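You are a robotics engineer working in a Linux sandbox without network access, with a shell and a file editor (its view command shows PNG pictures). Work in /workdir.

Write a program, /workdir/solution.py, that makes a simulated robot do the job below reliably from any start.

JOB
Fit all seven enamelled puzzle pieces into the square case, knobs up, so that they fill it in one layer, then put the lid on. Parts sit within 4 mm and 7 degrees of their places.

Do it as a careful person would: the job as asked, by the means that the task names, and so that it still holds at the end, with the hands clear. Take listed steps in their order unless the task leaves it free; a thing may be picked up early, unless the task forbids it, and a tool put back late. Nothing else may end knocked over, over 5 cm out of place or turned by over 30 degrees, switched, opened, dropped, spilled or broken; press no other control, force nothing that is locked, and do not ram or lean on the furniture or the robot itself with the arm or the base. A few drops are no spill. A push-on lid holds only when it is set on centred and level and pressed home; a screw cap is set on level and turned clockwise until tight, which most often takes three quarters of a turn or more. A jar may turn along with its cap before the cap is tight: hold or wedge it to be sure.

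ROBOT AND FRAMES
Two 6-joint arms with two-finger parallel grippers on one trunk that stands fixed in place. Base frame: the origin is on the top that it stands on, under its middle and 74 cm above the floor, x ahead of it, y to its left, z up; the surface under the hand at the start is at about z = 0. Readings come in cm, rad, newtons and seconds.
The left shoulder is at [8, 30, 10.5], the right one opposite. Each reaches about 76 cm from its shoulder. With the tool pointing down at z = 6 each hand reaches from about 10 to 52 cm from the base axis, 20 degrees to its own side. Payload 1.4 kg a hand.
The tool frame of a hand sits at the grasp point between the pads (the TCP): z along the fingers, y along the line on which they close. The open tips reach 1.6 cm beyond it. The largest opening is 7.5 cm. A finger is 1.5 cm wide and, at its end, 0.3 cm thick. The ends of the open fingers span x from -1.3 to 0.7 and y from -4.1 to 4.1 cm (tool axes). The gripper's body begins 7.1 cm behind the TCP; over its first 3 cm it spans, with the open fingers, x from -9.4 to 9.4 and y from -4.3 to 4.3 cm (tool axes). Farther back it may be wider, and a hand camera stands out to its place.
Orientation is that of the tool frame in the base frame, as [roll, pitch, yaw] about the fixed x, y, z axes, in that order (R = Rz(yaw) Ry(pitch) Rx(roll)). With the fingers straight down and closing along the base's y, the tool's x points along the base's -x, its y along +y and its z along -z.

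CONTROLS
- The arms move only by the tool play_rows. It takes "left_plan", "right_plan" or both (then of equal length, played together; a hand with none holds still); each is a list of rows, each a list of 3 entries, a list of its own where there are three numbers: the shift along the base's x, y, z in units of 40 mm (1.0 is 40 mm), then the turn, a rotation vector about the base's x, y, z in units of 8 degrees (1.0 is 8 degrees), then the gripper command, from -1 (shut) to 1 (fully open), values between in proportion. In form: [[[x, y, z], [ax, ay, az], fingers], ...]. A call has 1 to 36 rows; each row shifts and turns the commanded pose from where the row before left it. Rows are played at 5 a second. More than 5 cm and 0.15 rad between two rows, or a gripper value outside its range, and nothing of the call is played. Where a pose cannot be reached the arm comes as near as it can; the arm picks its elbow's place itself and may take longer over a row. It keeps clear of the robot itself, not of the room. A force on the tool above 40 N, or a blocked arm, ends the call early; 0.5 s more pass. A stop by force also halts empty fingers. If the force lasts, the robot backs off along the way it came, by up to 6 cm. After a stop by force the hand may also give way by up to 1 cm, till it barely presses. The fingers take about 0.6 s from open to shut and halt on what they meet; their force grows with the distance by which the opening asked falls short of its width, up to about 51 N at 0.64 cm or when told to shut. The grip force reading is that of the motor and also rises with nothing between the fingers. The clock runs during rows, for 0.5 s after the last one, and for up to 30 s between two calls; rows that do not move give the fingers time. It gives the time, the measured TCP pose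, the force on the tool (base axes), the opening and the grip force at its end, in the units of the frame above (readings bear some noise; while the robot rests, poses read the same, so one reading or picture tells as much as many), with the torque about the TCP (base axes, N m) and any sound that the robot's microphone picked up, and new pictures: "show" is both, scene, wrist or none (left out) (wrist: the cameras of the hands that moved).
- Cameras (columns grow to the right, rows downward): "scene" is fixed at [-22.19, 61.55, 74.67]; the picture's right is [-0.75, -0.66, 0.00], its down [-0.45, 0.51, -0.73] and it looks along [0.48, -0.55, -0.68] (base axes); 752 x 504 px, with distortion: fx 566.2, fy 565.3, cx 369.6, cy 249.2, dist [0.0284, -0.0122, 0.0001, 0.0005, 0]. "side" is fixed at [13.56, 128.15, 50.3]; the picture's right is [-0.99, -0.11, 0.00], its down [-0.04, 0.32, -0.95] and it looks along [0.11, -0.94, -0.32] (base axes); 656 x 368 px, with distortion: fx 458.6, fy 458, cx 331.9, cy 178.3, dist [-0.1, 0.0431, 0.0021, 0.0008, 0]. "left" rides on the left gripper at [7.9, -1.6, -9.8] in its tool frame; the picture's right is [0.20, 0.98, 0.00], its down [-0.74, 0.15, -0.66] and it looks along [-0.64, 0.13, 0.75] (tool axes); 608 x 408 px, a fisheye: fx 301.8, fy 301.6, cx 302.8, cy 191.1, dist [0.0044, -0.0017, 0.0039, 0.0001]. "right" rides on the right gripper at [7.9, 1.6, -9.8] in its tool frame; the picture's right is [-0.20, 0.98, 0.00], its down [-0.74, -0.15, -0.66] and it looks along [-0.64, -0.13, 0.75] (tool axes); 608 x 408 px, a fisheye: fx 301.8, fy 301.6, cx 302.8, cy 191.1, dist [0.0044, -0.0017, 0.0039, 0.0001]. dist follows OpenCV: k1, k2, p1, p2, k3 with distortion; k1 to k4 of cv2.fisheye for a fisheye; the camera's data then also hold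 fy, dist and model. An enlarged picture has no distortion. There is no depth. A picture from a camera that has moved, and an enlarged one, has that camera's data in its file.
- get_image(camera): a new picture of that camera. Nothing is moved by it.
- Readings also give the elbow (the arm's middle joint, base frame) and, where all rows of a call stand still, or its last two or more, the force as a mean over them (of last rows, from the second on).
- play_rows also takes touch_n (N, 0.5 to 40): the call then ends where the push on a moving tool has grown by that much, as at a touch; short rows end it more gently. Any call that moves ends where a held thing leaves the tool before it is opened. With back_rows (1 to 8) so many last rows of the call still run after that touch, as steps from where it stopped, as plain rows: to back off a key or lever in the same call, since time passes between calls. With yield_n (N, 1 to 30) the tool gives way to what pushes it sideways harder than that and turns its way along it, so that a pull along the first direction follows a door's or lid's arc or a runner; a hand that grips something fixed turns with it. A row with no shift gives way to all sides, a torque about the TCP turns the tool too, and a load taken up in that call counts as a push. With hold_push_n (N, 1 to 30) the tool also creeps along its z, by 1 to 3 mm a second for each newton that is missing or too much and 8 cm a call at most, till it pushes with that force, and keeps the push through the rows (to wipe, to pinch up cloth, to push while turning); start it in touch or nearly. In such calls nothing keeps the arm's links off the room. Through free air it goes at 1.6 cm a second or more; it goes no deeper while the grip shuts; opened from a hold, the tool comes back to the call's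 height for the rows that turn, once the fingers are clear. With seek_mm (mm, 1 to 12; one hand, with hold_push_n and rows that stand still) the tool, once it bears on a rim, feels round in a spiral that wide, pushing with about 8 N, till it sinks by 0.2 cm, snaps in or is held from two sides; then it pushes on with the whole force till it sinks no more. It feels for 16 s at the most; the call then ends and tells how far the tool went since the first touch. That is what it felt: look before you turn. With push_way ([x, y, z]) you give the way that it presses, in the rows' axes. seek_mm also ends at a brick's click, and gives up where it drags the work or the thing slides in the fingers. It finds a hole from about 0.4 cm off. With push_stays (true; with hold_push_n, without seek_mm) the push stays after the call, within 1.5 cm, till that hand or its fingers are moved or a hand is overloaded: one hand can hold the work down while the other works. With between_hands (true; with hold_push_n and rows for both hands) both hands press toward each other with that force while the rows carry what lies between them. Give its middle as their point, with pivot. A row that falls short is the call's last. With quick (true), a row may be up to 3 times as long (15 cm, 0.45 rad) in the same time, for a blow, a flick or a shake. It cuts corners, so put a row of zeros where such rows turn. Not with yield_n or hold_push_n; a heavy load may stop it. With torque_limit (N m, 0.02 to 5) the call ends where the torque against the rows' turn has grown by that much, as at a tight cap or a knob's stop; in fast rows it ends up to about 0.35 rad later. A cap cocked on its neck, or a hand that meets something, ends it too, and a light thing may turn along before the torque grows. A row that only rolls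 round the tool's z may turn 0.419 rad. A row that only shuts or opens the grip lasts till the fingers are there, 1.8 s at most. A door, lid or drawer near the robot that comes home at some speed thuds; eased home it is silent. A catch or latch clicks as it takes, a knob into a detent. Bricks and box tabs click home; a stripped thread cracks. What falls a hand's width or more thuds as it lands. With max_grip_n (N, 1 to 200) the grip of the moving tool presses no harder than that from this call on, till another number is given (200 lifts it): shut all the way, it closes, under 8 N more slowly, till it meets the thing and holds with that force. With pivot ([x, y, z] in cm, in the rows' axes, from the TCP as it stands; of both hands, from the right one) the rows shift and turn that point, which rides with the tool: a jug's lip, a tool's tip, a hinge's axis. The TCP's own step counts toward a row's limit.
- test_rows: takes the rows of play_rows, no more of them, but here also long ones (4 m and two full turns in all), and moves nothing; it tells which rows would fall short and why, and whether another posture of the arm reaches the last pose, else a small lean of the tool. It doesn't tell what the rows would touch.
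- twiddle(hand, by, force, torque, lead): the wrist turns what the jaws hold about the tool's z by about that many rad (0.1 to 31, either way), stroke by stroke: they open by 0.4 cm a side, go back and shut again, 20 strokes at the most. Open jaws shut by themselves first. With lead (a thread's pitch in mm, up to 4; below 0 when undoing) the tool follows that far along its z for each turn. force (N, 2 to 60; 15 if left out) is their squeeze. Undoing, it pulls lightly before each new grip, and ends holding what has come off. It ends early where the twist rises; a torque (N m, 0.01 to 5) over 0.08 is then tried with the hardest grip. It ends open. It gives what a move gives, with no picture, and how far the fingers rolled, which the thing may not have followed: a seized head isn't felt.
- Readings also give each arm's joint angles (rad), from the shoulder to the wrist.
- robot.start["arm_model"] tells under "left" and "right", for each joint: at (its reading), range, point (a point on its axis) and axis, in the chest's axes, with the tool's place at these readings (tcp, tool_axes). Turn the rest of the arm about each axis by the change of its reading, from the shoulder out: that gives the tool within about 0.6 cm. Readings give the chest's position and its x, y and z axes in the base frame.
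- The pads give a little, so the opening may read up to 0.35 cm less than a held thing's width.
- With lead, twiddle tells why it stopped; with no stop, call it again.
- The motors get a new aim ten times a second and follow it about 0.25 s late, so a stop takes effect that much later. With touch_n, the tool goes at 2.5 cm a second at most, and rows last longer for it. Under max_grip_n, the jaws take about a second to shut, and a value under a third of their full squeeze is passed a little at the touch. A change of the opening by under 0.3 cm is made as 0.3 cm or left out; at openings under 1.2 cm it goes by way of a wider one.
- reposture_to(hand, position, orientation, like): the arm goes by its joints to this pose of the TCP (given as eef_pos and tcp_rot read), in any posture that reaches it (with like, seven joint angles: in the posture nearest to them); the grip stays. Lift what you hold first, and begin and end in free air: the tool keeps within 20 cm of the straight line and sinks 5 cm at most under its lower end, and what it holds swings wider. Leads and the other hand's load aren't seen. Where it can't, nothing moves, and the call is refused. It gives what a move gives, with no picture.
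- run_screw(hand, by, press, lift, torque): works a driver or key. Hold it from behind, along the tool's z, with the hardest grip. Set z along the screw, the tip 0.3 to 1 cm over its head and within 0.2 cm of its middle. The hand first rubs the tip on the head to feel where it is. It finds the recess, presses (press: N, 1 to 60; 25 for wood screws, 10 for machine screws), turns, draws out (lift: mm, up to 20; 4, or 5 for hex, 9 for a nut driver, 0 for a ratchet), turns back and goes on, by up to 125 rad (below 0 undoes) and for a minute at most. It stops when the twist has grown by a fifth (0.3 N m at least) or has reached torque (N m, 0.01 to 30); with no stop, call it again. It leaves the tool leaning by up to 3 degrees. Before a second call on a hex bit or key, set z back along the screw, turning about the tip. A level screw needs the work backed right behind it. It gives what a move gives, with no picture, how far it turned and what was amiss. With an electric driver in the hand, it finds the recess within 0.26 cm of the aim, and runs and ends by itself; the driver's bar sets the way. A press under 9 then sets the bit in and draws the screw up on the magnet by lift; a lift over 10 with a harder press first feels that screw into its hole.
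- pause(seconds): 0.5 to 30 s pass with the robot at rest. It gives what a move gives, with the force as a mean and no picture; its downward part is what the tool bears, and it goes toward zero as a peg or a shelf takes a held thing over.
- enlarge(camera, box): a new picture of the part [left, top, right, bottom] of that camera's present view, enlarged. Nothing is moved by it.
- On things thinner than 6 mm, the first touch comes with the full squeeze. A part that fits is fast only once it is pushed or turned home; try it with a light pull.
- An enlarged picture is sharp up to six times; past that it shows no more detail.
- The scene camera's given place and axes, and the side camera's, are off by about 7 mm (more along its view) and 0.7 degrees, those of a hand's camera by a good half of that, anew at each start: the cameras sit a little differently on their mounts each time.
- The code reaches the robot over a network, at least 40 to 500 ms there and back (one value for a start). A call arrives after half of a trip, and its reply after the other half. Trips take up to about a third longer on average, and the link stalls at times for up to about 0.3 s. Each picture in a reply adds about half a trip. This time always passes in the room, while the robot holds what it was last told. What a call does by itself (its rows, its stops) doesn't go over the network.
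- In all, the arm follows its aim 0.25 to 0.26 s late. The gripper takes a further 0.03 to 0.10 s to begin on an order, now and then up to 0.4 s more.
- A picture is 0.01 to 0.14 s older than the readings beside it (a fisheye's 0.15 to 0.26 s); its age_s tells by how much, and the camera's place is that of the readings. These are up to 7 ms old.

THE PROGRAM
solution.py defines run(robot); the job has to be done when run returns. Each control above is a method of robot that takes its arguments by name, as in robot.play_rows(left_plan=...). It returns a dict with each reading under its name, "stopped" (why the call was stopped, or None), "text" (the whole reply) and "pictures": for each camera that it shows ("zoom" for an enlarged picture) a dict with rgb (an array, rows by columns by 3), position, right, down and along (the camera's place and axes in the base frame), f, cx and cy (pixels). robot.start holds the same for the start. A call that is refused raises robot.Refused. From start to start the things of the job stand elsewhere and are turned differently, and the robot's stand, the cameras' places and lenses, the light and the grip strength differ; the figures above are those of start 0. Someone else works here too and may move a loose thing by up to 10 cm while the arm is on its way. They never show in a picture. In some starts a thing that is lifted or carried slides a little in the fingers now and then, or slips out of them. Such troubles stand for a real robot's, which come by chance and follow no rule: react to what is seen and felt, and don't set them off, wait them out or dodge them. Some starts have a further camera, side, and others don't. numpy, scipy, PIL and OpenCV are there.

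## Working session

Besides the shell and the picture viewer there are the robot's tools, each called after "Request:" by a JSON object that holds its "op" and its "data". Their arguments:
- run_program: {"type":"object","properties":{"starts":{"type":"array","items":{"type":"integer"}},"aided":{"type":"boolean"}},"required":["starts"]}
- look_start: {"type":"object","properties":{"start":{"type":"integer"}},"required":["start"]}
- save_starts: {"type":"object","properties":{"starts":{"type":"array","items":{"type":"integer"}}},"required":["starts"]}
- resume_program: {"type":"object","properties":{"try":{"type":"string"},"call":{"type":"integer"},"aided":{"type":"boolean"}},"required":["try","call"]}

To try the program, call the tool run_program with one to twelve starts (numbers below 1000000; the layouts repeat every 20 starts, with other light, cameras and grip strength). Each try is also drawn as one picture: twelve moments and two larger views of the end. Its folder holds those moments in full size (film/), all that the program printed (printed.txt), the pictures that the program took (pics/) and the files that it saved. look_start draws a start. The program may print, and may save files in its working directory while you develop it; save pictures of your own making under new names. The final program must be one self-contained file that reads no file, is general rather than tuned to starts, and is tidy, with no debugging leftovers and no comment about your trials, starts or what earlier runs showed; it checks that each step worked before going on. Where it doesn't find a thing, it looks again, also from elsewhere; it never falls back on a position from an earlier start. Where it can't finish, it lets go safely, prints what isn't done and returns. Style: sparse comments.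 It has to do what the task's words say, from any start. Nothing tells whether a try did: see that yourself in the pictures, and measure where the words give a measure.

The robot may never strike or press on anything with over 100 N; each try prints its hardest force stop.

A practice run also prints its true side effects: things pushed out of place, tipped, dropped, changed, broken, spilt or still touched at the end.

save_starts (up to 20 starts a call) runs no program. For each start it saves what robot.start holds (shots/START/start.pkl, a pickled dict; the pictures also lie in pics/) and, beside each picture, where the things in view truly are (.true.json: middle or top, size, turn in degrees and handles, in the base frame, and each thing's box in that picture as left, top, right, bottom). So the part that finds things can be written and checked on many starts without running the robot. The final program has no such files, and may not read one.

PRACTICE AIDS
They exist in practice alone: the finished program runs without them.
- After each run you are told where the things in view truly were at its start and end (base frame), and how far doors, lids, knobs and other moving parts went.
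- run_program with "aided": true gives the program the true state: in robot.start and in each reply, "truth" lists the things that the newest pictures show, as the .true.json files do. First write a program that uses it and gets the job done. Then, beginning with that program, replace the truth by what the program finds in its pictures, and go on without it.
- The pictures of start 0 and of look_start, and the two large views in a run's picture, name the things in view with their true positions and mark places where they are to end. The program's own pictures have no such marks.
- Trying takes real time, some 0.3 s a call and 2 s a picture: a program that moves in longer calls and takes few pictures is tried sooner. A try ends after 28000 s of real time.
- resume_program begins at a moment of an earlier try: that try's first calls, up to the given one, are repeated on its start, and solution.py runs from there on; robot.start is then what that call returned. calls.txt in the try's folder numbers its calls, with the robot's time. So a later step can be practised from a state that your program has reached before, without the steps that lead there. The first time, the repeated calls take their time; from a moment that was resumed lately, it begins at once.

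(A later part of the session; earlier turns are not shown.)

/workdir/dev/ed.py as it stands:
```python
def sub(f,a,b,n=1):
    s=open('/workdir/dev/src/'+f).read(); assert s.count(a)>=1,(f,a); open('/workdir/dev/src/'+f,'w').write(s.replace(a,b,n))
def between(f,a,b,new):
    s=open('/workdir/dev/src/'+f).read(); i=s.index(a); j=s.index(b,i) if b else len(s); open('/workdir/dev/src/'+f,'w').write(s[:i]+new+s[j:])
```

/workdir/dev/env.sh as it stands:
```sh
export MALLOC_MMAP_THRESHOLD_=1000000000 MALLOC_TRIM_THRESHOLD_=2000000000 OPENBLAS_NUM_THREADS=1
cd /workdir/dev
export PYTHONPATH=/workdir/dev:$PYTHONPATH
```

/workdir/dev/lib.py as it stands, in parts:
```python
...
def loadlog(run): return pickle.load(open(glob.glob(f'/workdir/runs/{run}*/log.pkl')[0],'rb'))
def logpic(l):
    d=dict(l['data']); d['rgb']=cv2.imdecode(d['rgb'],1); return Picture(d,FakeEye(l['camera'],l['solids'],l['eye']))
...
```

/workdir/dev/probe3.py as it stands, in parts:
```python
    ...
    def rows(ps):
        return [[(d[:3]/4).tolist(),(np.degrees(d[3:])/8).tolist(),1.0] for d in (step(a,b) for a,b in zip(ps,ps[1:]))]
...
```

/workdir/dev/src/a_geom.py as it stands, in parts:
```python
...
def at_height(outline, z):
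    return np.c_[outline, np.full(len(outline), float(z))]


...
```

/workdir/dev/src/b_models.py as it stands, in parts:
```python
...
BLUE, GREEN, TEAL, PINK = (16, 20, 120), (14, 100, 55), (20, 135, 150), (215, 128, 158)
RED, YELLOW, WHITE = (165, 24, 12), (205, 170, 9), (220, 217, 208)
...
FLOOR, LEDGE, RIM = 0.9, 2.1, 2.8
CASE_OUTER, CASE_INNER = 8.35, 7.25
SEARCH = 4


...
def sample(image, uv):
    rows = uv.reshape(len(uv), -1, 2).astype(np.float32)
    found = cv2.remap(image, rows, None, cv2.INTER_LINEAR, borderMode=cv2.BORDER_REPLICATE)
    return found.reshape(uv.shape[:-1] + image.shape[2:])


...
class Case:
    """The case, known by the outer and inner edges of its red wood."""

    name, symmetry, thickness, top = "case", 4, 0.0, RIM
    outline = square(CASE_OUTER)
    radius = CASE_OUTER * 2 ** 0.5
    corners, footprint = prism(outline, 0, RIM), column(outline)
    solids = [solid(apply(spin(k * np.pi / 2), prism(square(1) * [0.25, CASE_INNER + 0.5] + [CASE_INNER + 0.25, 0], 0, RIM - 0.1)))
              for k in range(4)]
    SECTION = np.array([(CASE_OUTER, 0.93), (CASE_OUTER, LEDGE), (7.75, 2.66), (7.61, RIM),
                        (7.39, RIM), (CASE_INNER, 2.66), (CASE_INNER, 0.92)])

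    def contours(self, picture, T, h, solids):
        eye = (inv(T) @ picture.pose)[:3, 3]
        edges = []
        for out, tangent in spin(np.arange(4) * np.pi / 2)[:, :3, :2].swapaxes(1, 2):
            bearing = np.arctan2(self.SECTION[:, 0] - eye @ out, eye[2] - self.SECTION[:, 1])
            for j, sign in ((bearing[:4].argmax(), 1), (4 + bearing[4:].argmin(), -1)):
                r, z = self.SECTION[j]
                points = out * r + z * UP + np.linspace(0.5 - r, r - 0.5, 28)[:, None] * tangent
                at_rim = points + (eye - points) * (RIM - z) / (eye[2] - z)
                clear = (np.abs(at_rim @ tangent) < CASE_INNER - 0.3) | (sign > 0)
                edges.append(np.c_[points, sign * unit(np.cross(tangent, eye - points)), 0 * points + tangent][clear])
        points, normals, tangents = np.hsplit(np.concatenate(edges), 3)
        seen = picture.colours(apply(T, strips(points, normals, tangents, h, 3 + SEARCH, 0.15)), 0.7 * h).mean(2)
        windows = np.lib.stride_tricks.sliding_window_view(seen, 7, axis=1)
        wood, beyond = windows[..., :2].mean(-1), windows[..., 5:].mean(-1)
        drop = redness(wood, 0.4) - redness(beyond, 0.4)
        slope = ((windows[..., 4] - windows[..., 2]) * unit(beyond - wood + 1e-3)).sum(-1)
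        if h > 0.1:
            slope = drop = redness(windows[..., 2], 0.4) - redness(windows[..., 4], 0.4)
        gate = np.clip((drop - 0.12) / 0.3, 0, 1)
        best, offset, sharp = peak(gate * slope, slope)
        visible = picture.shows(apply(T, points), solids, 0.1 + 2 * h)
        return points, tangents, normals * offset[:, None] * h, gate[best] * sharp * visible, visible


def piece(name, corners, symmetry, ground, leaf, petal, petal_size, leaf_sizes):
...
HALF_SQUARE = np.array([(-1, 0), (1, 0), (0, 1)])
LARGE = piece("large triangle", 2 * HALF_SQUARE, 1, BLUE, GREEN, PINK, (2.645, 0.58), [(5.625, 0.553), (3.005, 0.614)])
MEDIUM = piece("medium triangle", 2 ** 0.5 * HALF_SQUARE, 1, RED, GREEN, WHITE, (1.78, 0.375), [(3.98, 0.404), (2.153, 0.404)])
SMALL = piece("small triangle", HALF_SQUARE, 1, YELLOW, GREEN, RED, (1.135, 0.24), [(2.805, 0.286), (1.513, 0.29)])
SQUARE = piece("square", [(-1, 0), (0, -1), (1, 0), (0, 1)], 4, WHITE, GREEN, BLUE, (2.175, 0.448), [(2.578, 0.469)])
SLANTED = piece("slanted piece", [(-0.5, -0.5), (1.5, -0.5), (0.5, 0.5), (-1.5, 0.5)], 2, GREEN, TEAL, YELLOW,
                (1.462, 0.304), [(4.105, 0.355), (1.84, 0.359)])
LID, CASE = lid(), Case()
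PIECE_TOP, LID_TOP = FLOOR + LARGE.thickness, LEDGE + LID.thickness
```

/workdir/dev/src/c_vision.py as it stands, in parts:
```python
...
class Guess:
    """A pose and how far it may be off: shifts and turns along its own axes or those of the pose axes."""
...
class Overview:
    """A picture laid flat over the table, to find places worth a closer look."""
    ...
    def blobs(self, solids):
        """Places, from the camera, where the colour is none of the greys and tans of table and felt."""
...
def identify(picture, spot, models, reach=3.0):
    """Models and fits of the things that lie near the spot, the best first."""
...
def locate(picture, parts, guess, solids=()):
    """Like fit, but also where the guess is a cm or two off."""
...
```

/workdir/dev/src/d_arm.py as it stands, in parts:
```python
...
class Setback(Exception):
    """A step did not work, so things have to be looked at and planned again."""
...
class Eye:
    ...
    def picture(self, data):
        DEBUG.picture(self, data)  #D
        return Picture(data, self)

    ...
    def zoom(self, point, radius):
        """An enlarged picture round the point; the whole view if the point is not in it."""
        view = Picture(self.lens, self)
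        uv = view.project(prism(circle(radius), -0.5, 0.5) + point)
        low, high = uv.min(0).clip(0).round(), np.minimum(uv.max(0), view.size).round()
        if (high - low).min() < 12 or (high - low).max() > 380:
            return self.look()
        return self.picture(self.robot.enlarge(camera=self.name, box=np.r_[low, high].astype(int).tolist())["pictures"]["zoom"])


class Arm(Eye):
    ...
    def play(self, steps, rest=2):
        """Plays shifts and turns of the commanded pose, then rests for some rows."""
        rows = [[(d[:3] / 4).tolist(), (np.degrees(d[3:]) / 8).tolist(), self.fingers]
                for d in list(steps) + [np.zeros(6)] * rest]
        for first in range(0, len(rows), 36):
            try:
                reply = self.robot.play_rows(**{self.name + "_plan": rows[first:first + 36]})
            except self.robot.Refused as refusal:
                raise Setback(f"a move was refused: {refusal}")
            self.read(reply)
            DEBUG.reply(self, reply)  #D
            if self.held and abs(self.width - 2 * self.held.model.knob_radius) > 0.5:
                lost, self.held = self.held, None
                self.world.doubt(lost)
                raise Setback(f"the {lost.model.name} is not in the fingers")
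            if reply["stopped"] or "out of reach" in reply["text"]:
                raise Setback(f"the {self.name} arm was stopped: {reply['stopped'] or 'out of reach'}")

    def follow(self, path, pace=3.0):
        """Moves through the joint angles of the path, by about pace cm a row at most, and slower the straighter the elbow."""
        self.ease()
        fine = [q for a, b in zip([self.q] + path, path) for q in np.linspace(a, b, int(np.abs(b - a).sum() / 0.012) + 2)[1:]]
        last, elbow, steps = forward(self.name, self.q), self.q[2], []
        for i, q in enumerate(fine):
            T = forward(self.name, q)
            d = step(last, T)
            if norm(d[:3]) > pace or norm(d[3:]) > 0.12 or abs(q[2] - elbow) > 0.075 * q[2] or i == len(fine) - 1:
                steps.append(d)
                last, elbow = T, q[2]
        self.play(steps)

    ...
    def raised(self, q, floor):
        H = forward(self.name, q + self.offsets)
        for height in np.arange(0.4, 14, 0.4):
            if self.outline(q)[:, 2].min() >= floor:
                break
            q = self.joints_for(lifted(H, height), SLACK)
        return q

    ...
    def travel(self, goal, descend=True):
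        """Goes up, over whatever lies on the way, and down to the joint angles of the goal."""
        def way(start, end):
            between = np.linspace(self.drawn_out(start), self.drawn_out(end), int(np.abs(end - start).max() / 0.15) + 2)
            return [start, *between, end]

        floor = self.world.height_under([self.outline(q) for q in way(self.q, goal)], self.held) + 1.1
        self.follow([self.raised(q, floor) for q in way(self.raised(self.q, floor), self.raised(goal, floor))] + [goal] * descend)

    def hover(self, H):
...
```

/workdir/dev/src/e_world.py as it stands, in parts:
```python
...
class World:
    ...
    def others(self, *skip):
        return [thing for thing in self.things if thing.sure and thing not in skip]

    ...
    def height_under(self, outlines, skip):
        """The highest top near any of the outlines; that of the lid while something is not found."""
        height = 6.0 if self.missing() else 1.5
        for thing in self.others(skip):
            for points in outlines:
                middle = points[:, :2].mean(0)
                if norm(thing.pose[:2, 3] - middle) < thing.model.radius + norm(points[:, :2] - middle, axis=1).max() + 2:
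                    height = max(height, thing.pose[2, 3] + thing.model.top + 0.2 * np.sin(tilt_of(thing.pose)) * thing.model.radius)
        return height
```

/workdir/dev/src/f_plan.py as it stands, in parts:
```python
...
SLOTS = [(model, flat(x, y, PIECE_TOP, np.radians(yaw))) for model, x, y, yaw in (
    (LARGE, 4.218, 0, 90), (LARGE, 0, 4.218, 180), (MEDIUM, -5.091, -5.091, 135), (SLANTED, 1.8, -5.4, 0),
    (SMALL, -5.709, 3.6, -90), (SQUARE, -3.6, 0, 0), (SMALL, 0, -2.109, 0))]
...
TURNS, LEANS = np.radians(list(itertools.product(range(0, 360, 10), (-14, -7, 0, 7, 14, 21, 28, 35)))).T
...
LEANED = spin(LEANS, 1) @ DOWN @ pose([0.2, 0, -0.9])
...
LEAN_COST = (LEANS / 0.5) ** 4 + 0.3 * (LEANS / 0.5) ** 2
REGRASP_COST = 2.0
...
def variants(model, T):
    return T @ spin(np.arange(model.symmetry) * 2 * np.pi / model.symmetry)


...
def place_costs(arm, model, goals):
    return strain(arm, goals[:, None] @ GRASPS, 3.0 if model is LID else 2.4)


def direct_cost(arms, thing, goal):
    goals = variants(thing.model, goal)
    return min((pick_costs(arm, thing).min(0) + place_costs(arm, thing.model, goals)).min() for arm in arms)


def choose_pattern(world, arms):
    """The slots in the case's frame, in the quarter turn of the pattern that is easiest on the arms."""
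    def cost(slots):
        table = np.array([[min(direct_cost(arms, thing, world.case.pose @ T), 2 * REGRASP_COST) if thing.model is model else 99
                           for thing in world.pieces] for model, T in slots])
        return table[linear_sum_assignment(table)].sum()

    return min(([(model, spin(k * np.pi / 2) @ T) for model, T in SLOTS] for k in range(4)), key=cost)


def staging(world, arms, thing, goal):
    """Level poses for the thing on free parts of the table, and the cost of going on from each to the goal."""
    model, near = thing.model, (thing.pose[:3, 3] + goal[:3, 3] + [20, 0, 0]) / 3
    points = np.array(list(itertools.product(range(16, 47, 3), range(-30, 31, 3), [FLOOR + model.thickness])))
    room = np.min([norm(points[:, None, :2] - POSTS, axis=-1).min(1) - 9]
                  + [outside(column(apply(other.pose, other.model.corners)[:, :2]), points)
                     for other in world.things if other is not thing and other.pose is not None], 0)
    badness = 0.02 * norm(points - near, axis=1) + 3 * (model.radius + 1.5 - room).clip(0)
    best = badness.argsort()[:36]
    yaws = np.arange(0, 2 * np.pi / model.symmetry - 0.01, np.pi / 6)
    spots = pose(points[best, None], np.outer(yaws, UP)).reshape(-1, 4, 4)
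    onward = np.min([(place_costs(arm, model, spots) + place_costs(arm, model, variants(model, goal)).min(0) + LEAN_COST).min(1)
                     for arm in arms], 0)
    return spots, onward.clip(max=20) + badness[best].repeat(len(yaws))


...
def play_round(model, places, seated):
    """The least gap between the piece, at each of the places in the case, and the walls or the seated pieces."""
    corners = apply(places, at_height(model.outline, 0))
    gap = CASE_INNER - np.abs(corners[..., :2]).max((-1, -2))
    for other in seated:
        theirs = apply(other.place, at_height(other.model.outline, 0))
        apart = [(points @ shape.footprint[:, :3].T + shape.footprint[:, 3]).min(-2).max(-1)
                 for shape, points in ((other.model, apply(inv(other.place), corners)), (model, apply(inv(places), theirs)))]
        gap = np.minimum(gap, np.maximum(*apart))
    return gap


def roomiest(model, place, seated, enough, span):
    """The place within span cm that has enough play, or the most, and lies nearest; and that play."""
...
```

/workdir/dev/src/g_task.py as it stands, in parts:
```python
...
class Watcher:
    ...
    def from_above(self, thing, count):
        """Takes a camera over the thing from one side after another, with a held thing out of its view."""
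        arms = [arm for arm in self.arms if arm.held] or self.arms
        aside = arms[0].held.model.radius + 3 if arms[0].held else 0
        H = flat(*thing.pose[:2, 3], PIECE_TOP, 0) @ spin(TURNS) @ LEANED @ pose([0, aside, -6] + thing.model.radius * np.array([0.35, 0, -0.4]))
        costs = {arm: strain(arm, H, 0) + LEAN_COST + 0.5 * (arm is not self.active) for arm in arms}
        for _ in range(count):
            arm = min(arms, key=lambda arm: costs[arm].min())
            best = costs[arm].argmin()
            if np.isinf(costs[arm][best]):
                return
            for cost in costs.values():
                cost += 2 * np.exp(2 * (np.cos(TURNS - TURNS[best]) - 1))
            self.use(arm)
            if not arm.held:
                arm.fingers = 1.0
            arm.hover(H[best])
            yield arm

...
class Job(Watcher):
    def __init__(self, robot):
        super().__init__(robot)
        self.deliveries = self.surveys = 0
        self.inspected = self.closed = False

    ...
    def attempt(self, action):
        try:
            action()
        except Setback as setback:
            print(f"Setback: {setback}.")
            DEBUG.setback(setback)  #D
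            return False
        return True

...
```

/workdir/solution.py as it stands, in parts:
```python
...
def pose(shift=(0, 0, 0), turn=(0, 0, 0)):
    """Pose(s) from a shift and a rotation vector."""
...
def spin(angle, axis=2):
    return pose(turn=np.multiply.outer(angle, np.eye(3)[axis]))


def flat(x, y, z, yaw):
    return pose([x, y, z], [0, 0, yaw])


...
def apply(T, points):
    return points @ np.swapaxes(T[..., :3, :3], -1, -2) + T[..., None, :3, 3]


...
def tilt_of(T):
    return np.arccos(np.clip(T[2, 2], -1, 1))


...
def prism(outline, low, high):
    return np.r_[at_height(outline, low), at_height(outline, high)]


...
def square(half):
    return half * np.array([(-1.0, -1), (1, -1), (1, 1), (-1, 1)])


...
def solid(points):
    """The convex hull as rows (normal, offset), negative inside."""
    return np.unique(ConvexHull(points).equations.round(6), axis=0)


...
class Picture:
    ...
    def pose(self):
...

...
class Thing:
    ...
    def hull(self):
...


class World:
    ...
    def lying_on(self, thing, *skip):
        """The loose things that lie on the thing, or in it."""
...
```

```bash
cd /workdir/dev; . ./env.sh; python - <<'E'
from ed import *
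sub('b_models.py','''    solids = [solid(apply(spin(k * np.pi / 2), prism(square(1) * [0.25, CASE_INNER + 0.5] + [CASE_INNER + 0.25, 0], 0, RIM - 0.1)))
              for k in range(4)]
''','''    wall = prism(square(1) * [0.25, CASE_INNER + 0.5] + [CASE_INNER + 0.25, 0], 0, RIM - 0.1)
    solids = [solid(corners) for corners in apply(QUARTERS, wall)]
''')
sub('b_models.py',"spin(np.arange(4) * np.pi / 2)[:, :3, :2]","QUARTERS[:, :3, :2]")
sub('b_models.py',"SEARCH = 4\n","QUARTERS = spin(np.arange(4) * np.pi / 2)\nSEARCH = 4\n")
sub('f_plan.py',"min(([(model, spin(k * np.pi / 2) @ T) for model, T in SLOTS] for k in range(4)), key=cost)","min(([(model, turn @ T) for model, T in SLOTS] for turn in QUARTERS), key=cost)")
between('b_models.py','LARGE = piece(','SLANTED = piece','''LARGE = piece("large triangle", 2 * HALF_SQUARE, 1, BLUE, GREEN, PINK,
              (2.645, 0.58), [(5.625, 0.553), (3.005, 0.614)])
MEDIUM = piece("medium triangle", 2 ** 0.5 * HALF_SQUARE, 1, RED, GREEN, WHITE,
               (1.78, 0.375), [(3.98, 0.404), (2.153, 0.404)])
SMALL = piece("small triangle", HALF_SQUARE, 1, YELLOW, GREEN, RED,
              (1.135, 0.24), [(2.805, 0.286), (1.513, 0.29)])
SQUARE = piece("square", [(-1, 0), (0, -1), (1, 0), (0, 1)], 4, WHITE, GREEN, BLUE,
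               (2.175, 0.448), [(2.578, 0.469)])
''')
sub('d_arm.py','''        return self.picture(self.robot.enlarge(camera=self.name, box=np.r_[low, high].astype(int).tolist())["pictures"]["zoom"])
''','''        reply = self.robot.enlarge(camera=self.name, box=np.r_[low, high].astype(int).tolist())
        return self.picture(reply["pictures"]["zoom"])
''')
sub('d_arm.py','''"""Moves through the joint angles of the path, by about pace cm a row at most, and slower the straighter the elbow."""''','''"""Moves through the path's joint angles, by about pace cm a row at most; slower the straighter the elbow."""''')
sub('d_arm.py','''        fine = [q for a, b in zip([self.q] + path, path) for q in np.linspace''','''        fine = [q for a, b in zip([self.q] + path, path)
                for q in np.linspace''')
sub('d_arm.py','''        self.follow([self.raised(q, floor) for q in way(self.raised(self.q, floor), self.raised(goal, floor))] + [goal] * descend)
''','''        path = way(self.raised(self.q, floor), self.raised(goal, floor))
        self.follow([self.raised(q, floor) for q in path] + [goal] * descend)
''')
sub('d_arm.py','''            try:
                reply = self.robot.play_rows(**{self.name + "_plan": rows[first:first + 36]})
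            except self.robot.Refused as refusal:
                raise Setback(f"a move was refused: {refusal}")
''','''            reply = self.robot.play_rows(**{self.name + "_plan": rows[first:first + 36]})
''')
between('e_world.py','        for thing in self.others(skip):\n            for points','        return height','''        for thing in self.others(skip):
            model, T = thing.model, thing.pose
            for points in outlines:
                middle = points[:, :2].mean(0)
                if norm(T[:2, 3] - middle) < model.radius + norm(points[:, :2] - middle, axis=1).max() + 2:
                    height = max(height, T[2, 3] + model.top + 0.2 * np.sin(tilt_of(T)) * model.radius)
''')
sub('f_plan.py','''        table = np.array([[min(direct_cost(arms, thing, world.case.pose @ T), 2 * REGRASP_COST) if thing.model is model else 99
                           for thing in world.pieces] for model, T in slots])
''','''        table = np.array([[min(direct_cost(arms, thing, world.case.pose @ T), 2 * REGRASP_COST)
                           if thing.model is model else 99 for thing in world.pieces] for model, T in slots])
''')
sub('f_plan.py','''    onward = np.min([(place_costs(arm, model, spots) + place_costs(arm, model, variants(model, goal)).min(0) + LEAN_COST).min(1)
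                     for arm in arms], 0)
''','''    onward = np.min([place_costs(arm, model, spots) + place_costs(arm, model, variants(model, goal)).min(0) + LEAN_COST
                     for arm in arms], (0, 2))
''')
sub('g_task.py','''        H = flat(*thing.pose[:2, 3], PIECE_TOP, 0) @ spin(TURNS) @ LEANED @ pose([0, aside, -6] + thing.model.radius * np.array([0.35, 0, -0.4]))
''','''        back = pose([0.35 * thing.model.radius, aside, -6 - 0.4 * thing.model.radius])
        H = flat(*thing.pose[:2, 3], PIECE_TOP, 0) @ spin(TURNS) @ LEANED @ back
''')
sub('g_task.py','''        self.deliveries = self.surveys = 0
        self.inspected''','''        self.troubles = Setback, robot.Refused, np.linalg.LinAlgError
        self.deliveries = self.surveys = 0
        self.inspected''')
sub('g_task.py',"except Setback as setback:","except self.troubles as setback:")
E
python build.py final; awk 'length>120 {print FNR": "length": "$0}' ../solution.py; python t_plan2.py | head -9 | cut -c1-100
```

```text
1530 lines
174: 121:     one = np.array([(x, y, z) for z, xs, thick in ((1.6, (-0.9, 0.4), 0.3), (0, (-2.3, 0.3), 0.7), (-5, (-7, -0.9), 3.1))
295: 125:         match = (windows * expected).sum((2, 3)) / (norm(windows, axis=(2, 3)) + 0.04) / (norm(expected, axis=(2, 3)) + 0.01)
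566: 124:             return (sample(self.relief, uv).reshape(len(uv), -1) @ expected.ravel() / len(points)).reshape(poses.shape[:-2])
655: 121:     """An arm with its camera. Joint angles are as read; hand and camera poses are corrected by the world's estimates."""
1079: 125:                  for shape, points in ((other.model, apply(inv(other.place), corners)), (model, apply(inv(places), theirs)))]
1173: 122:         found = max((self.locate(close, self.case, Guess(turned)) for turned in turns), key=lambda f: (f.good, f.matched))
1186: 121:         known = [thing.hull() for thing in self.world.others(self.case)] + (self.case.solids() if self.case.sure else [])
1276: 123:         """Looks at seated pieces from above until the views agree; those not seen in their slots have to be found anew."""
1457: 121:         return next((i, place) for i, (model, place) in enumerate(self.slots) if model is thing.model and i not in taken)
1463: 124:         things = self.world.lying_on(self.case)[:1] or [thing for thing in loose + [self.lid] if thing.model is first.model]
0 l0.1/-14 l0.2/-14 l0.8/7 l0.0/-7 r0.3/14 l0.1/-7 r0.0/-7 r0.1/-14 [] 0.5s
1 l0.0/-7 l0.0/0 l0.4/14 l0.1/-14 r0.0/0 l0.0/0 r0.1/0 r0.1/-7 [] 0.5s
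2 l0.2/14 l0.2/0 r0.3/14 r0.0/-7 r0.0/0 l0.1/7 r0.1/7 r0.0/0 [] 0.5s
3 l0.0/0 l0.1/-7 l0.0/0 l0.0/0 r0.0/-7 l0.0/7 r0.1/0 r0.0/-7 [] 0.5s
4 r0.0/7 r1.9/21 r0.1/7 r0.0/0 r0.0/7 l1.2/14 r0.0/0 r0.3/14 [] 0.5s
5 l0.0/0 l0.0/-7 l0.3/-14 l0.1/-14 l0.1/0 l0.4/14 r2.1/0 r2.0/28 [] 2.8s
6 l0.0/-7 l0.1/7 l0.0/0 l0.1/-14 r0.1/-7 l0.0/0 r0.1/7 r0.1/-14 [] 0.5s
7 l0.0/0 l0.0/-7 l0.0/0 l0.7/21 l0.1/-14 l0.1/7 l0.0/-7 l0.5/14 [] 0.5s
8 l0.0/-7 l0.0/-7 l0.0/0 l0.0/0 l0.2/0 l1.2/21 l0.1/-14 r2.3/7 [] 0.8s
```

```bash
cd /workdir/dev; . ./env.sh; python - <<'E'
from ed import *
sub('a_geom.py','''    one = np.array([(x, y, z) for z, xs, thick in ((1.6, (-0.9, 0.4), 0.3), (0, (-2.3, 0.3), 0.7), (-5, (-7, -0.9), 3.1))
                    for x in xs for y in (width / 2, width / 2 + thick)])
''','''    sections = (1.6, (-0.9, 0.4), 0.3), (0, (-2.3, 0.3), 0.7), (-5, (-7, -0.9), 3.1)
    one = np.array([(x, y, z) for z, xs, thick in sections for x in xs for y in (width / 2, width / 2 + thick)])
''')
sub('b_models.py','''        match = (windows * expected).sum((2, 3)) / (norm(windows, axis=(2, 3)) + 0.04) / (norm(expected, axis=(2, 3)) + 0.01)
''','''        strength = (norm(windows, axis=(2, 3)) + 0.04) * (norm(expected, axis=(2, 3)) + 0.01)
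        match = (windows * expected).sum((2, 3)) / strength
''')
sub('c_vision.py','''            return (sample(self.relief, uv).reshape(len(uv), -1) @ expected.ravel() / len(points)).reshape(poses.shape[:-2])
''','''            return sample(self.relief, uv).reshape(*poses.shape[:-2], -1) @ expected.ravel() / len(points)
''')
sub('d_arm.py',"An arm with its camera. Joint angles are as read; hand and camera poses are corrected by the world's estimates.","An arm with its camera. Joint angles are as read; hand and camera poses are corrected by the world's filter.")
sub('f_plan.py','''        theirs = apply(other.place, at_height(other.model.outline, 0))
        apart = [(points @ shape.footprint[:, :3].T + shape.footprint[:, 3]).min(-2).max(-1)
                 for shape, points in ((other.model, apply(inv(other.place), corners)), (model, apply(inv(places), theirs)))]
''','''        ours = apply(inv(other.place), corners)
        theirs = apply(inv(places) @ other.place, at_height(other.model.outline, 0))
        apart = [(points @ shape.footprint[:, :3].T + shape.footprint[:, 3]).min(-2).max(-1)
                 for shape, points in ((other.model, ours), (model, theirs))]
''')
sub('g_task.py','''        found = max((self.locate(close, self.case, Guess(turned)) for turned in turns), key=lambda f: (f.good, f.matched))
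''','''        fits = [self.locate(close, self.case, Guess(turned)) for turned in turns]
        found = max(fits, key=lambda f: (f.good, f.matched))
''')
sub('g_task.py','''        known = [thing.hull() for thing in self.world.others(self.case)] + (self.case.solids() if self.case.sure else [])
        for lead in Overview(picture).blobs(known):
''','''        walls = self.case.solids() if self.case.sure else []
        for lead in Overview(picture).blobs([thing.hull() for thing in self.world.others(self.case)] + walls):
''')
sub('g_task.py',"Looks at seated pieces from above until the views agree; those not seen in their slots have to be found anew.","Looks at seated pieces from above until the views agree; any not seen in its slot has to be found anew.")
sub('g_task.py','''        return next((i, place) for i, (model, place) in enumerate(self.slots) if model is thing.model and i not in taken)''','''        return next((i, T) for i, (model, T) in enumerate(self.slots) if model is thing.model and i not in taken)''')
sub('g_task.py','''        things = self.world.lying_on(self.case)[:1] or [thing for thing in loose + [self.lid] if thing.model is first.model]
''','''        alike = [thing for thing in loose + [self.lid] if thing.model is first.model]
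        things = self.world.lying_on(self.case)[:1] or alike
''')
E
python build.py final; awk 'length>120 {print FNR": "length": "$0}' ../solution.py; python build.py; cat > a_tmp.py <<'E'
from lib import *
L=loadlog('035_start271'); p=logpic(L[14]); T=[t[1] for t in L[14]['things'] if t[0]=='large triangle']; T=min(T,key=lambda T:T[0,3])
print([(m.name,f.quality,f.pose[:3,3]) for m,f in identify(p,T[:3,3],(LARGE,MEDIUM,SMALL))])
class O: pass
S=[]
for m,P in SLOTS[:-1]:
    o=O(); o.model=m; o.place=P; S.append(o)
print(play_round(SMALL,SLOTS[-1][1],S),roomiest(SMALL,SLOTS[-1][1],S,0.25,0.4)[1])
E
python a_tmp.py
```

```text
1534 lines
1592 lines
[('large triangle', 0.8525641025641025, array([19.64, 18.41,  3.62]))]
0.11983117545685773 0.11983117545685773
```

Request:
{"op": "run_program", "data": {"starts": [300,301,302,303,304,305,306,307]}}

```text
start 300: the program ran to its end; ended at 648 s after 371 calls; force stops 0; side effects: none; picture: runs/036_start300/film.png
truly, at the start (base frame, cm): square case middle [38.4, -1.8, 1.4], turned 90.0 degrees; large triangle middle [36.7, 24.6, 2.6], turned 36.0 degrees; large triangle middle [24.4, 39.8, 2.5], turned 153.0 degrees; medium triangle middle [51.9, 20.9, 2.1], turned -106.0 degrees; square block middle [47.1, 40.2, 2.3], turned 138.0 degrees; slanted block middle [24.2, 17.3, 2.6], turned -88.0 degrees; small triangle middle [25.7, -41.3, 2.6], turned -140.0 degrees; small triangle middle [32.0, -23.9, 2.6], turned -58.0 degrees; enamelled lid middle [47.3, -27.3, 3.5], turned -19.0 degrees; puzzle board middle [35.5, 25.0, 0.5], turned -90.0 degrees; lid board middle [34.4, -27.4, 0.5], turned -89.0 degrees
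truly, at the end (base frame, cm): square case middle [38.4, -1.8, 1.4], turned 90.0 degrees; large triangle middle [38.6, -5.4, 2.6], turned 0.0 degrees; large triangle middle [34.8, -1.7, 2.6], turned -90.0 degrees; medium triangle middle [43.9, 3.7, 2.6], turned -45.0 degrees; square block middle [42.1, -1.7, 2.6], turned 90.0 degrees; slanted block middle [36.8, 3.7, 2.6], turned 180.0 degrees; small triangle middle [43.9, -5.4, 2.6], turned 91.0 degrees; small triangle middle [38.5, 0.1, 2.6], turned -180.0 degrees; enamelled lid middle [38.4, -1.7, 4.7], turned 0.0 degrees
Done: all pieces are in the case and the lid is on.
real 465 s, 120 pictures, 0 setbacks

start 301: the program ran to its end; ended at 1076 s after 571 calls; force stops 0; side effects: none; picture: runs/036_start301/film.png
truly, at the start (base frame, cm): square case middle [31.5, -0.8, 1.4], turned -98.0 degrees; large triangle middle [38.1, 25.1, 2.6], turned 32.0 degrees; large triangle middle [21.5, 34.7, 2.3], turned 86.0 degrees; medium triangle middle [50.2, 10.7, 2.5], turned 164.0 degrees; square block middle [50.1, 30.8, 2.6], turned -7.0 degrees; slanted block middle [32.1, 13.7, 2.6], turned -6.0 degrees; small triangle middle [32.8, -21.9, 2.6], turned 23.0 degrees; small triangle middle [31.0, -32.1, 2.6], turned 124.0 degrees; enamelled lid middle [49.1, -21.5, 3.5], turned -173.0 degrees; puzzle board middle [36.8, 25.6, 0.5], turned -94.0 degrees; lid board middle [35.5, -26.0, 0.5], turned -90.0 degrees
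truly, at the end (base frame, cm): square case middle [31.5, -0.8, 1.4], turned -98.0 degrees; large triangle middle [35.2, -1.3, 2.6], turned 82.0 degrees; large triangle middle [32.2, 2.8, 2.6], turned 172.0 degrees; medium triangle middle [25.7, -5.4, 2.6], turned 127.0 degrees; square block middle [50.1, 30.8, 2.6], turned -7.0 degrees; slanted block middle [33.6, 10.3, 1.7], turned 0.0 degrees; small triangle middle [32.8, -21.9, 2.6], turned 23.0 degrees; small triangle middle [31.0, -32.1, 2.6], turned 124.0 degrees; enamelled lid middle [49.1, -21.5, 3.5], turned -173.0 degrees
Setback: the medium triangle is not seen where it lay.
Setback: the medium triangle is not in the fingers.
Setback: the medium triangle is not in the fingers.
Setback: the medium triangle is not in the fingers.
Setback: the slanted piece is not in the fingers.
Setback: the slanted piece is not in the fingers.
Setback: not found: slanted piece.
Setback: not found: slanted piece.
Setback: not found: slanted piece.
Not done: a slanted piece is not in its place.
Not done: a small triangle is not in its place.
Not done: a small triangle is not in its place.
Not done: a square is not in its place.
Not done: the lid is not on.
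real 802 s, 316 pictures, 9 setbacks

start 302: the program ran to its end; ended at 493 s after 329 calls; force stops 0; side effects: none; picture: runs/036_start302/film.png
truly, at the start (base frame, cm): square case middle [30.1, -9.6, 1.4], turned -88.0 degrees; large triangle middle [36.7, 14.6, 2.6], turned 36.0 degrees; large triangle middle [24.8, 27.8, 2.6], turned -6.0 degrees; medium triangle middle [43.7, 4.6, 2.6], turned -2.0 degrees; square block middle [49.5, 30.2, 2.3], turned -35.0 degrees; slanted block middle [24.2, 7.3, 2.6], turned -88.0 degrees; small triangle middle [24.4, -30.1, 2.6], turned 28.0 degrees; small triangle middle [13.0, -40.5, 1.7], turned -64.0 degrees; enamelled lid middle [44.8, -40.5, 3.5], turned 152.0 degrees; lid board middle [38.0, -34.2, 0.5], turned -92.0 degrees; puzzle board middle [35.5, 15.0, 0.5], turned -90.0 degrees
truly, at the end (base frame, cm): square case middle [30.1, -9.6, 1.4], turned -88.0 degrees; large triangle middle [30.0, -13.2, 2.6], turned 2.0 degrees; large triangle middle [33.8, -9.6, 2.6], turned 92.0 degrees; medium triangle middle [24.4, -4.5, 2.6], turned 46.0 degrees; square block middle [29.9, -6.2, 2.6], turned -88.0 degrees; slanted block middle [24.6, -11.7, 2.6], turned -88.0 degrees; small triangle middle [33.5, -4.0, 2.6], turned -177.0 degrees; small triangle middle [28.1, -9.9, 2.6], turned -88.0 degrees; enamelled lid middle [30.1, -9.6, 4.7], turned -178.0 degrees
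Done: all pieces are in the case and the lid is on.
real 354 s, 85 pictures, 0 setbacks

start 303: the program ran to its end; ended at 861 s after 457 calls; force stops 0; side effects: none; picture: runs/036_start303/film.png
truly, at the start (base frame, cm): square case middle [32.1, -1.8, 1.4], turned -88.0 degrees; large triangle middle [37.8, 24.5, 2.6], turned 38.0 degrees; large triangle middle [27.4, 40.8, 2.3], turned 151.0 degrees; medium triangle middle [45.1, 14.8, 2.6], turned 0.0 degrees; square block middle [46.2, 35.6, 2.6], turned -134.0 degrees; slanted block middle [25.5, 16.7, 2.6], turned -86.0 degrees; small triangle middle [22.4, -22.0, 2.6], turned 77.0 degrees; small triangle middle [23.2, -39.9, 2.6], turned -163.0 degrees; enamelled lid middle [41.3, -32.2, 3.5], turned 7.0 degrees; puzzle board middle [36.5, 24.9, 0.5], turned -88.0 degrees; lid board middle [33.1, -27.5, 0.5], turned -83.0 degrees
truly, at the end (base frame, cm): square case middle [32.1, -1.8, 1.4], turned -88.0 degrees; large triangle middle [32.4, -5.5, 2.6], turned 2.0 degrees; large triangle middle [28.6, -1.8, 2.6], turned -87.0 degrees; medium triangle middle [37.4, 3.9, 2.6], turned -43.0 degrees; square block middle [35.8, -1.5, 2.6], turned -178.0 degrees; slanted block middle [30.3, 3.6, 2.6], turned -178.0 degrees; small triangle middle [37.8, -5.3, 2.6], turned 92.0 degrees; small triangle middle [30.0, -35.1, 2.1], turned -143.0 degrees; enamelled lid middle [41.3, -32.2, 3.5], turned 7.0 degrees
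Setback: the small triangle is not in the fingers.
Setback: not found: small triangle.
Setback: not found: small triangle.
Setback: not found: small triangle.
Not done: a small triangle is not in its place.
Not done: the lid is not on.
real 559 s, 170 pictures, 4 setbacks

start 304: the program ran to its end; ended at 655 s after 398 calls; force stops 0; side effects: none; picture: runs/036_start304/film.png
truly, at the start (base frame, cm): square case middle [29.8, -21.1, 1.4], turned -94.0 degrees; large triangle middle [36.5, 5.1, 2.6], turned 39.0 degrees; large triangle middle [29.0, 19.1, 2.6], turned 21.0 degrees; medium triangle middle [44.0, -4.5, 2.6], turned 1.0 degrees; square block middle [50.2, 16.3, 2.3], turned 151.0 degrees; slanted block middle [24.4, -2.9, 2.6], turned -85.0 degrees; small triangle middle [6.7, -51.2, 1.7], turned -157.0 degrees; small triangle middle [25.4, -61.3, 2.6], turned -140.0 degrees; enamelled lid middle [46.5, -57.4, 3.3], turned -86.0 degrees; lid board middle [36.7, -49.6, 0.5], turned -92.0 degrees; puzzle board middle [35.2, 5.4, 0.5], turned -87.0 degrees
truly, at the end (base frame, cm): square case middle [29.8, -21.1, 1.4], turned -94.0 degrees; large triangle middle [29.7, -24.6, 2.6], turned -3.0 degrees; large triangle middle [33.5, -21.1, 2.6], turned 86.0 degrees; medium triangle middle [24.8, -15.2, 2.6], turned 42.0 degrees; square block middle [30.2, -17.3, 2.6], turned -4.0 degrees; slanted block middle [24.3, -22.6, 2.6], turned -93.0 degrees; small triangle middle [33.9, -15.8, 2.6], turned 176.0 degrees; small triangle middle [28.2, -20.9, 2.6], turned -93.0 degrees; enamelled lid middle [29.9, -21.0, 4.7], turned -4.0 degrees
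Setback: the left arm was stopped: out of reach.
Done: all pieces are in the case and the lid is on.
real 448 s, 112 pictures, 1 setbacks

start 305: the program ran to its end; ended at 538 s after 388 calls; force stops 0; side effects: none; picture: runs/036_start305/film.png
truly, at the start (base frame, cm): square case middle [43.3, 9.6, 1.4], turned -96.0 degrees; large triangle middle [37.6, 35.3, 2.6], turned 39.0 degrees; large triangle middle [23.0, 52.3, 1.7], turned -107.0 degrees; medium triangle middle [45.1, 25.7, 2.6], turned 1.0 degrees; square block middle [50.7, 44.4, 2.4], turned 80.0 degrees; slanted block middle [25.5, 27.2, 2.6], turned -85.0 degrees; small triangle middle [22.3, -14.1, 2.0], turned 162.0 degrees; small triangle middle [28.3, -31.2, 2.0], turned 86.0 degrees; enamelled lid middle [44.6, -10.8, 3.5], turned 180.0 degrees; puzzle board middle [36.3, 35.6, 0.5], turned -87.0 degrees; lid board middle [38.1, -15.7, 0.5], turned -92.0 degrees
truly, at the end (base frame, cm): square case middle [43.3, 9.6, 1.4], turned -96.0 degrees; large triangle middle [47.0, 9.2, 2.6], turned 84.0 degrees; large triangle middle [43.1, 5.9, 2.6], turned -6.0 degrees; medium triangle middle [38.5, 15.5, 2.6], turned 39.0 degrees; square block middle [43.7, 13.2, 2.6], turned 174.0 degrees; slanted block middle [37.8, 8.6, 2.6], turned 84.0 degrees; small triangle middle [47.6, 14.5, 2.6], turned 175.0 degrees; small triangle middle [41.6, 9.6, 2.6], turned -96.0 degrees; enamelled lid middle [43.4, 9.6, 4.7], turned -6.0 degrees
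Setback: the slanted piece is not seen where it lay.
Setback: no arm can take the small triangle.
Setback: the case is not seen where it stood.
Done: all pieces are in the case and the lid is on.
real 408 s, 102 pictures, 3 setbacks

start 306: the program ran to its end; ended at 500 s after 364 calls; force stops 0; side effects: none; picture: runs/036_start306/film.png
truly, at the start (base frame, cm): square case middle [36.8, 4.6, 1.4], turned -165.0 degrees; large triangle middle [42.9, 30.3, 2.6], turned -13.0 degrees; large triangle middle [22.6, 42.1, 2.6], turned 104.0 degrees; medium triangle middle [39.5, 20.4, 2.6], turned -1.0 degrees; square block middle [43.9, 45.6, 2.3], turned 115.0 degrees; slanted block middle [34.1, 45.2, 2.5], turned 77.0 degrees; small triangle middle [24.7, -17.2, 2.6], turned -98.0 degrees; small triangle middle [21.0, -33.7, 2.6], turned 24.0 degrees; enamelled lid middle [43.2, -28.1, 3.5], turned -103.0 degrees; lid board middle [34.5, -24.6, 0.5], turned -98.0 degrees; puzzle board middle [35.7, 30.5, 0.5], turned -91.0 degrees
truly, at the end (base frame, cm): square case middle [36.8, 4.6, 1.4], turned -165.0 degrees; large triangle middle [35.9, 8.1, 2.6], turned -166.0 degrees; large triangle middle [33.3, 3.7, 2.6], turned -76.0 degrees; medium triangle middle [43.4, 0.7, 2.6], turned -121.0 degrees; square block middle [37.8, 1.1, 2.6], turned -165.0 degrees; slanted block middle [41.6, 7.6, 2.6], turned 104.0 degrees; small triangle middle [34.6, -1.6, 2.6], turned 15.0 degrees; small triangle middle [38.6, 5.0, 2.6], turned 105.0 degrees; enamelled lid middle [36.8, 4.7, 4.7], turned -165.0 degrees
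Setback: the lid is not in the fingers.
Setback: the lid is not in the fingers.
Done: all pieces are in the case and the lid is on.
real 382 s, 99 pictures, 2 setbacks

start 307: the program ran to its end; ended at 571 s after 402 calls; force stops 0; side effects: none; picture: runs/036_start307/film.png
truly, at the start (base frame, cm): square case middle [27.8, 20.3, 1.4], turned -95.0 degrees; large triangle middle [26.7, 44.6, 2.6], turned 36.0 degrees; large triangle middle [11.8, 60.8, 2.3], turned -159.0 degrees; medium triangle middle [33.7, 34.6, 2.6], turned -2.0 degrees; square block middle [40.7, 54.5, 2.3], turned 10.0 degrees; slanted block middle [14.2, 37.3, 2.6], turned -88.0 degrees; small triangle middle [20.3, -14.7, 2.6], turned 48.0 degrees; small triangle middle [0.4, -13.5, 1.7], turned 140.0 degrees; enamelled lid middle [36.9, -10.9, 3.5], turned -81.0 degrees; puzzle board middle [25.5, 45.0, 0.5], turned -90.0 degrees; lid board middle [29.6, -11.7, 0.5], turned -81.0 degrees; large petal middle [25.3, 62.5, -33.8], turned 0.0 degrees
truly, at the end (base frame, cm): square case middle [27.8, 20.3, 1.4], turned -95.0 degrees; large triangle middle [24.1, 20.6, 2.6], turned -95.0 degrees; large triangle middle [27.3, 16.8, 2.6], turned -5.0 degrees; medium triangle middle [33.6, 25.3, 2.6], turned -50.0 degrees; square block middle [31.5, 20.0, 2.6], turned 175.0 degrees; slanted block middle [26.5, 25.9, 2.6], turned -6.0 degrees; small triangle middle [32.9, 16.3, 2.6], turned 85.0 degrees; small triangle middle [27.8, 22.0, 2.6], turned 176.0 degrees; enamelled lid middle [27.8, 20.3, 4.7], turned 175.0 degrees
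Setback: the small triangle is not seen in its slot.
Setback: the lid is not in the fingers.
Done: all pieces are in the case and the lid is on.
real 438 s, 113 pictures, 2 setbacks
```

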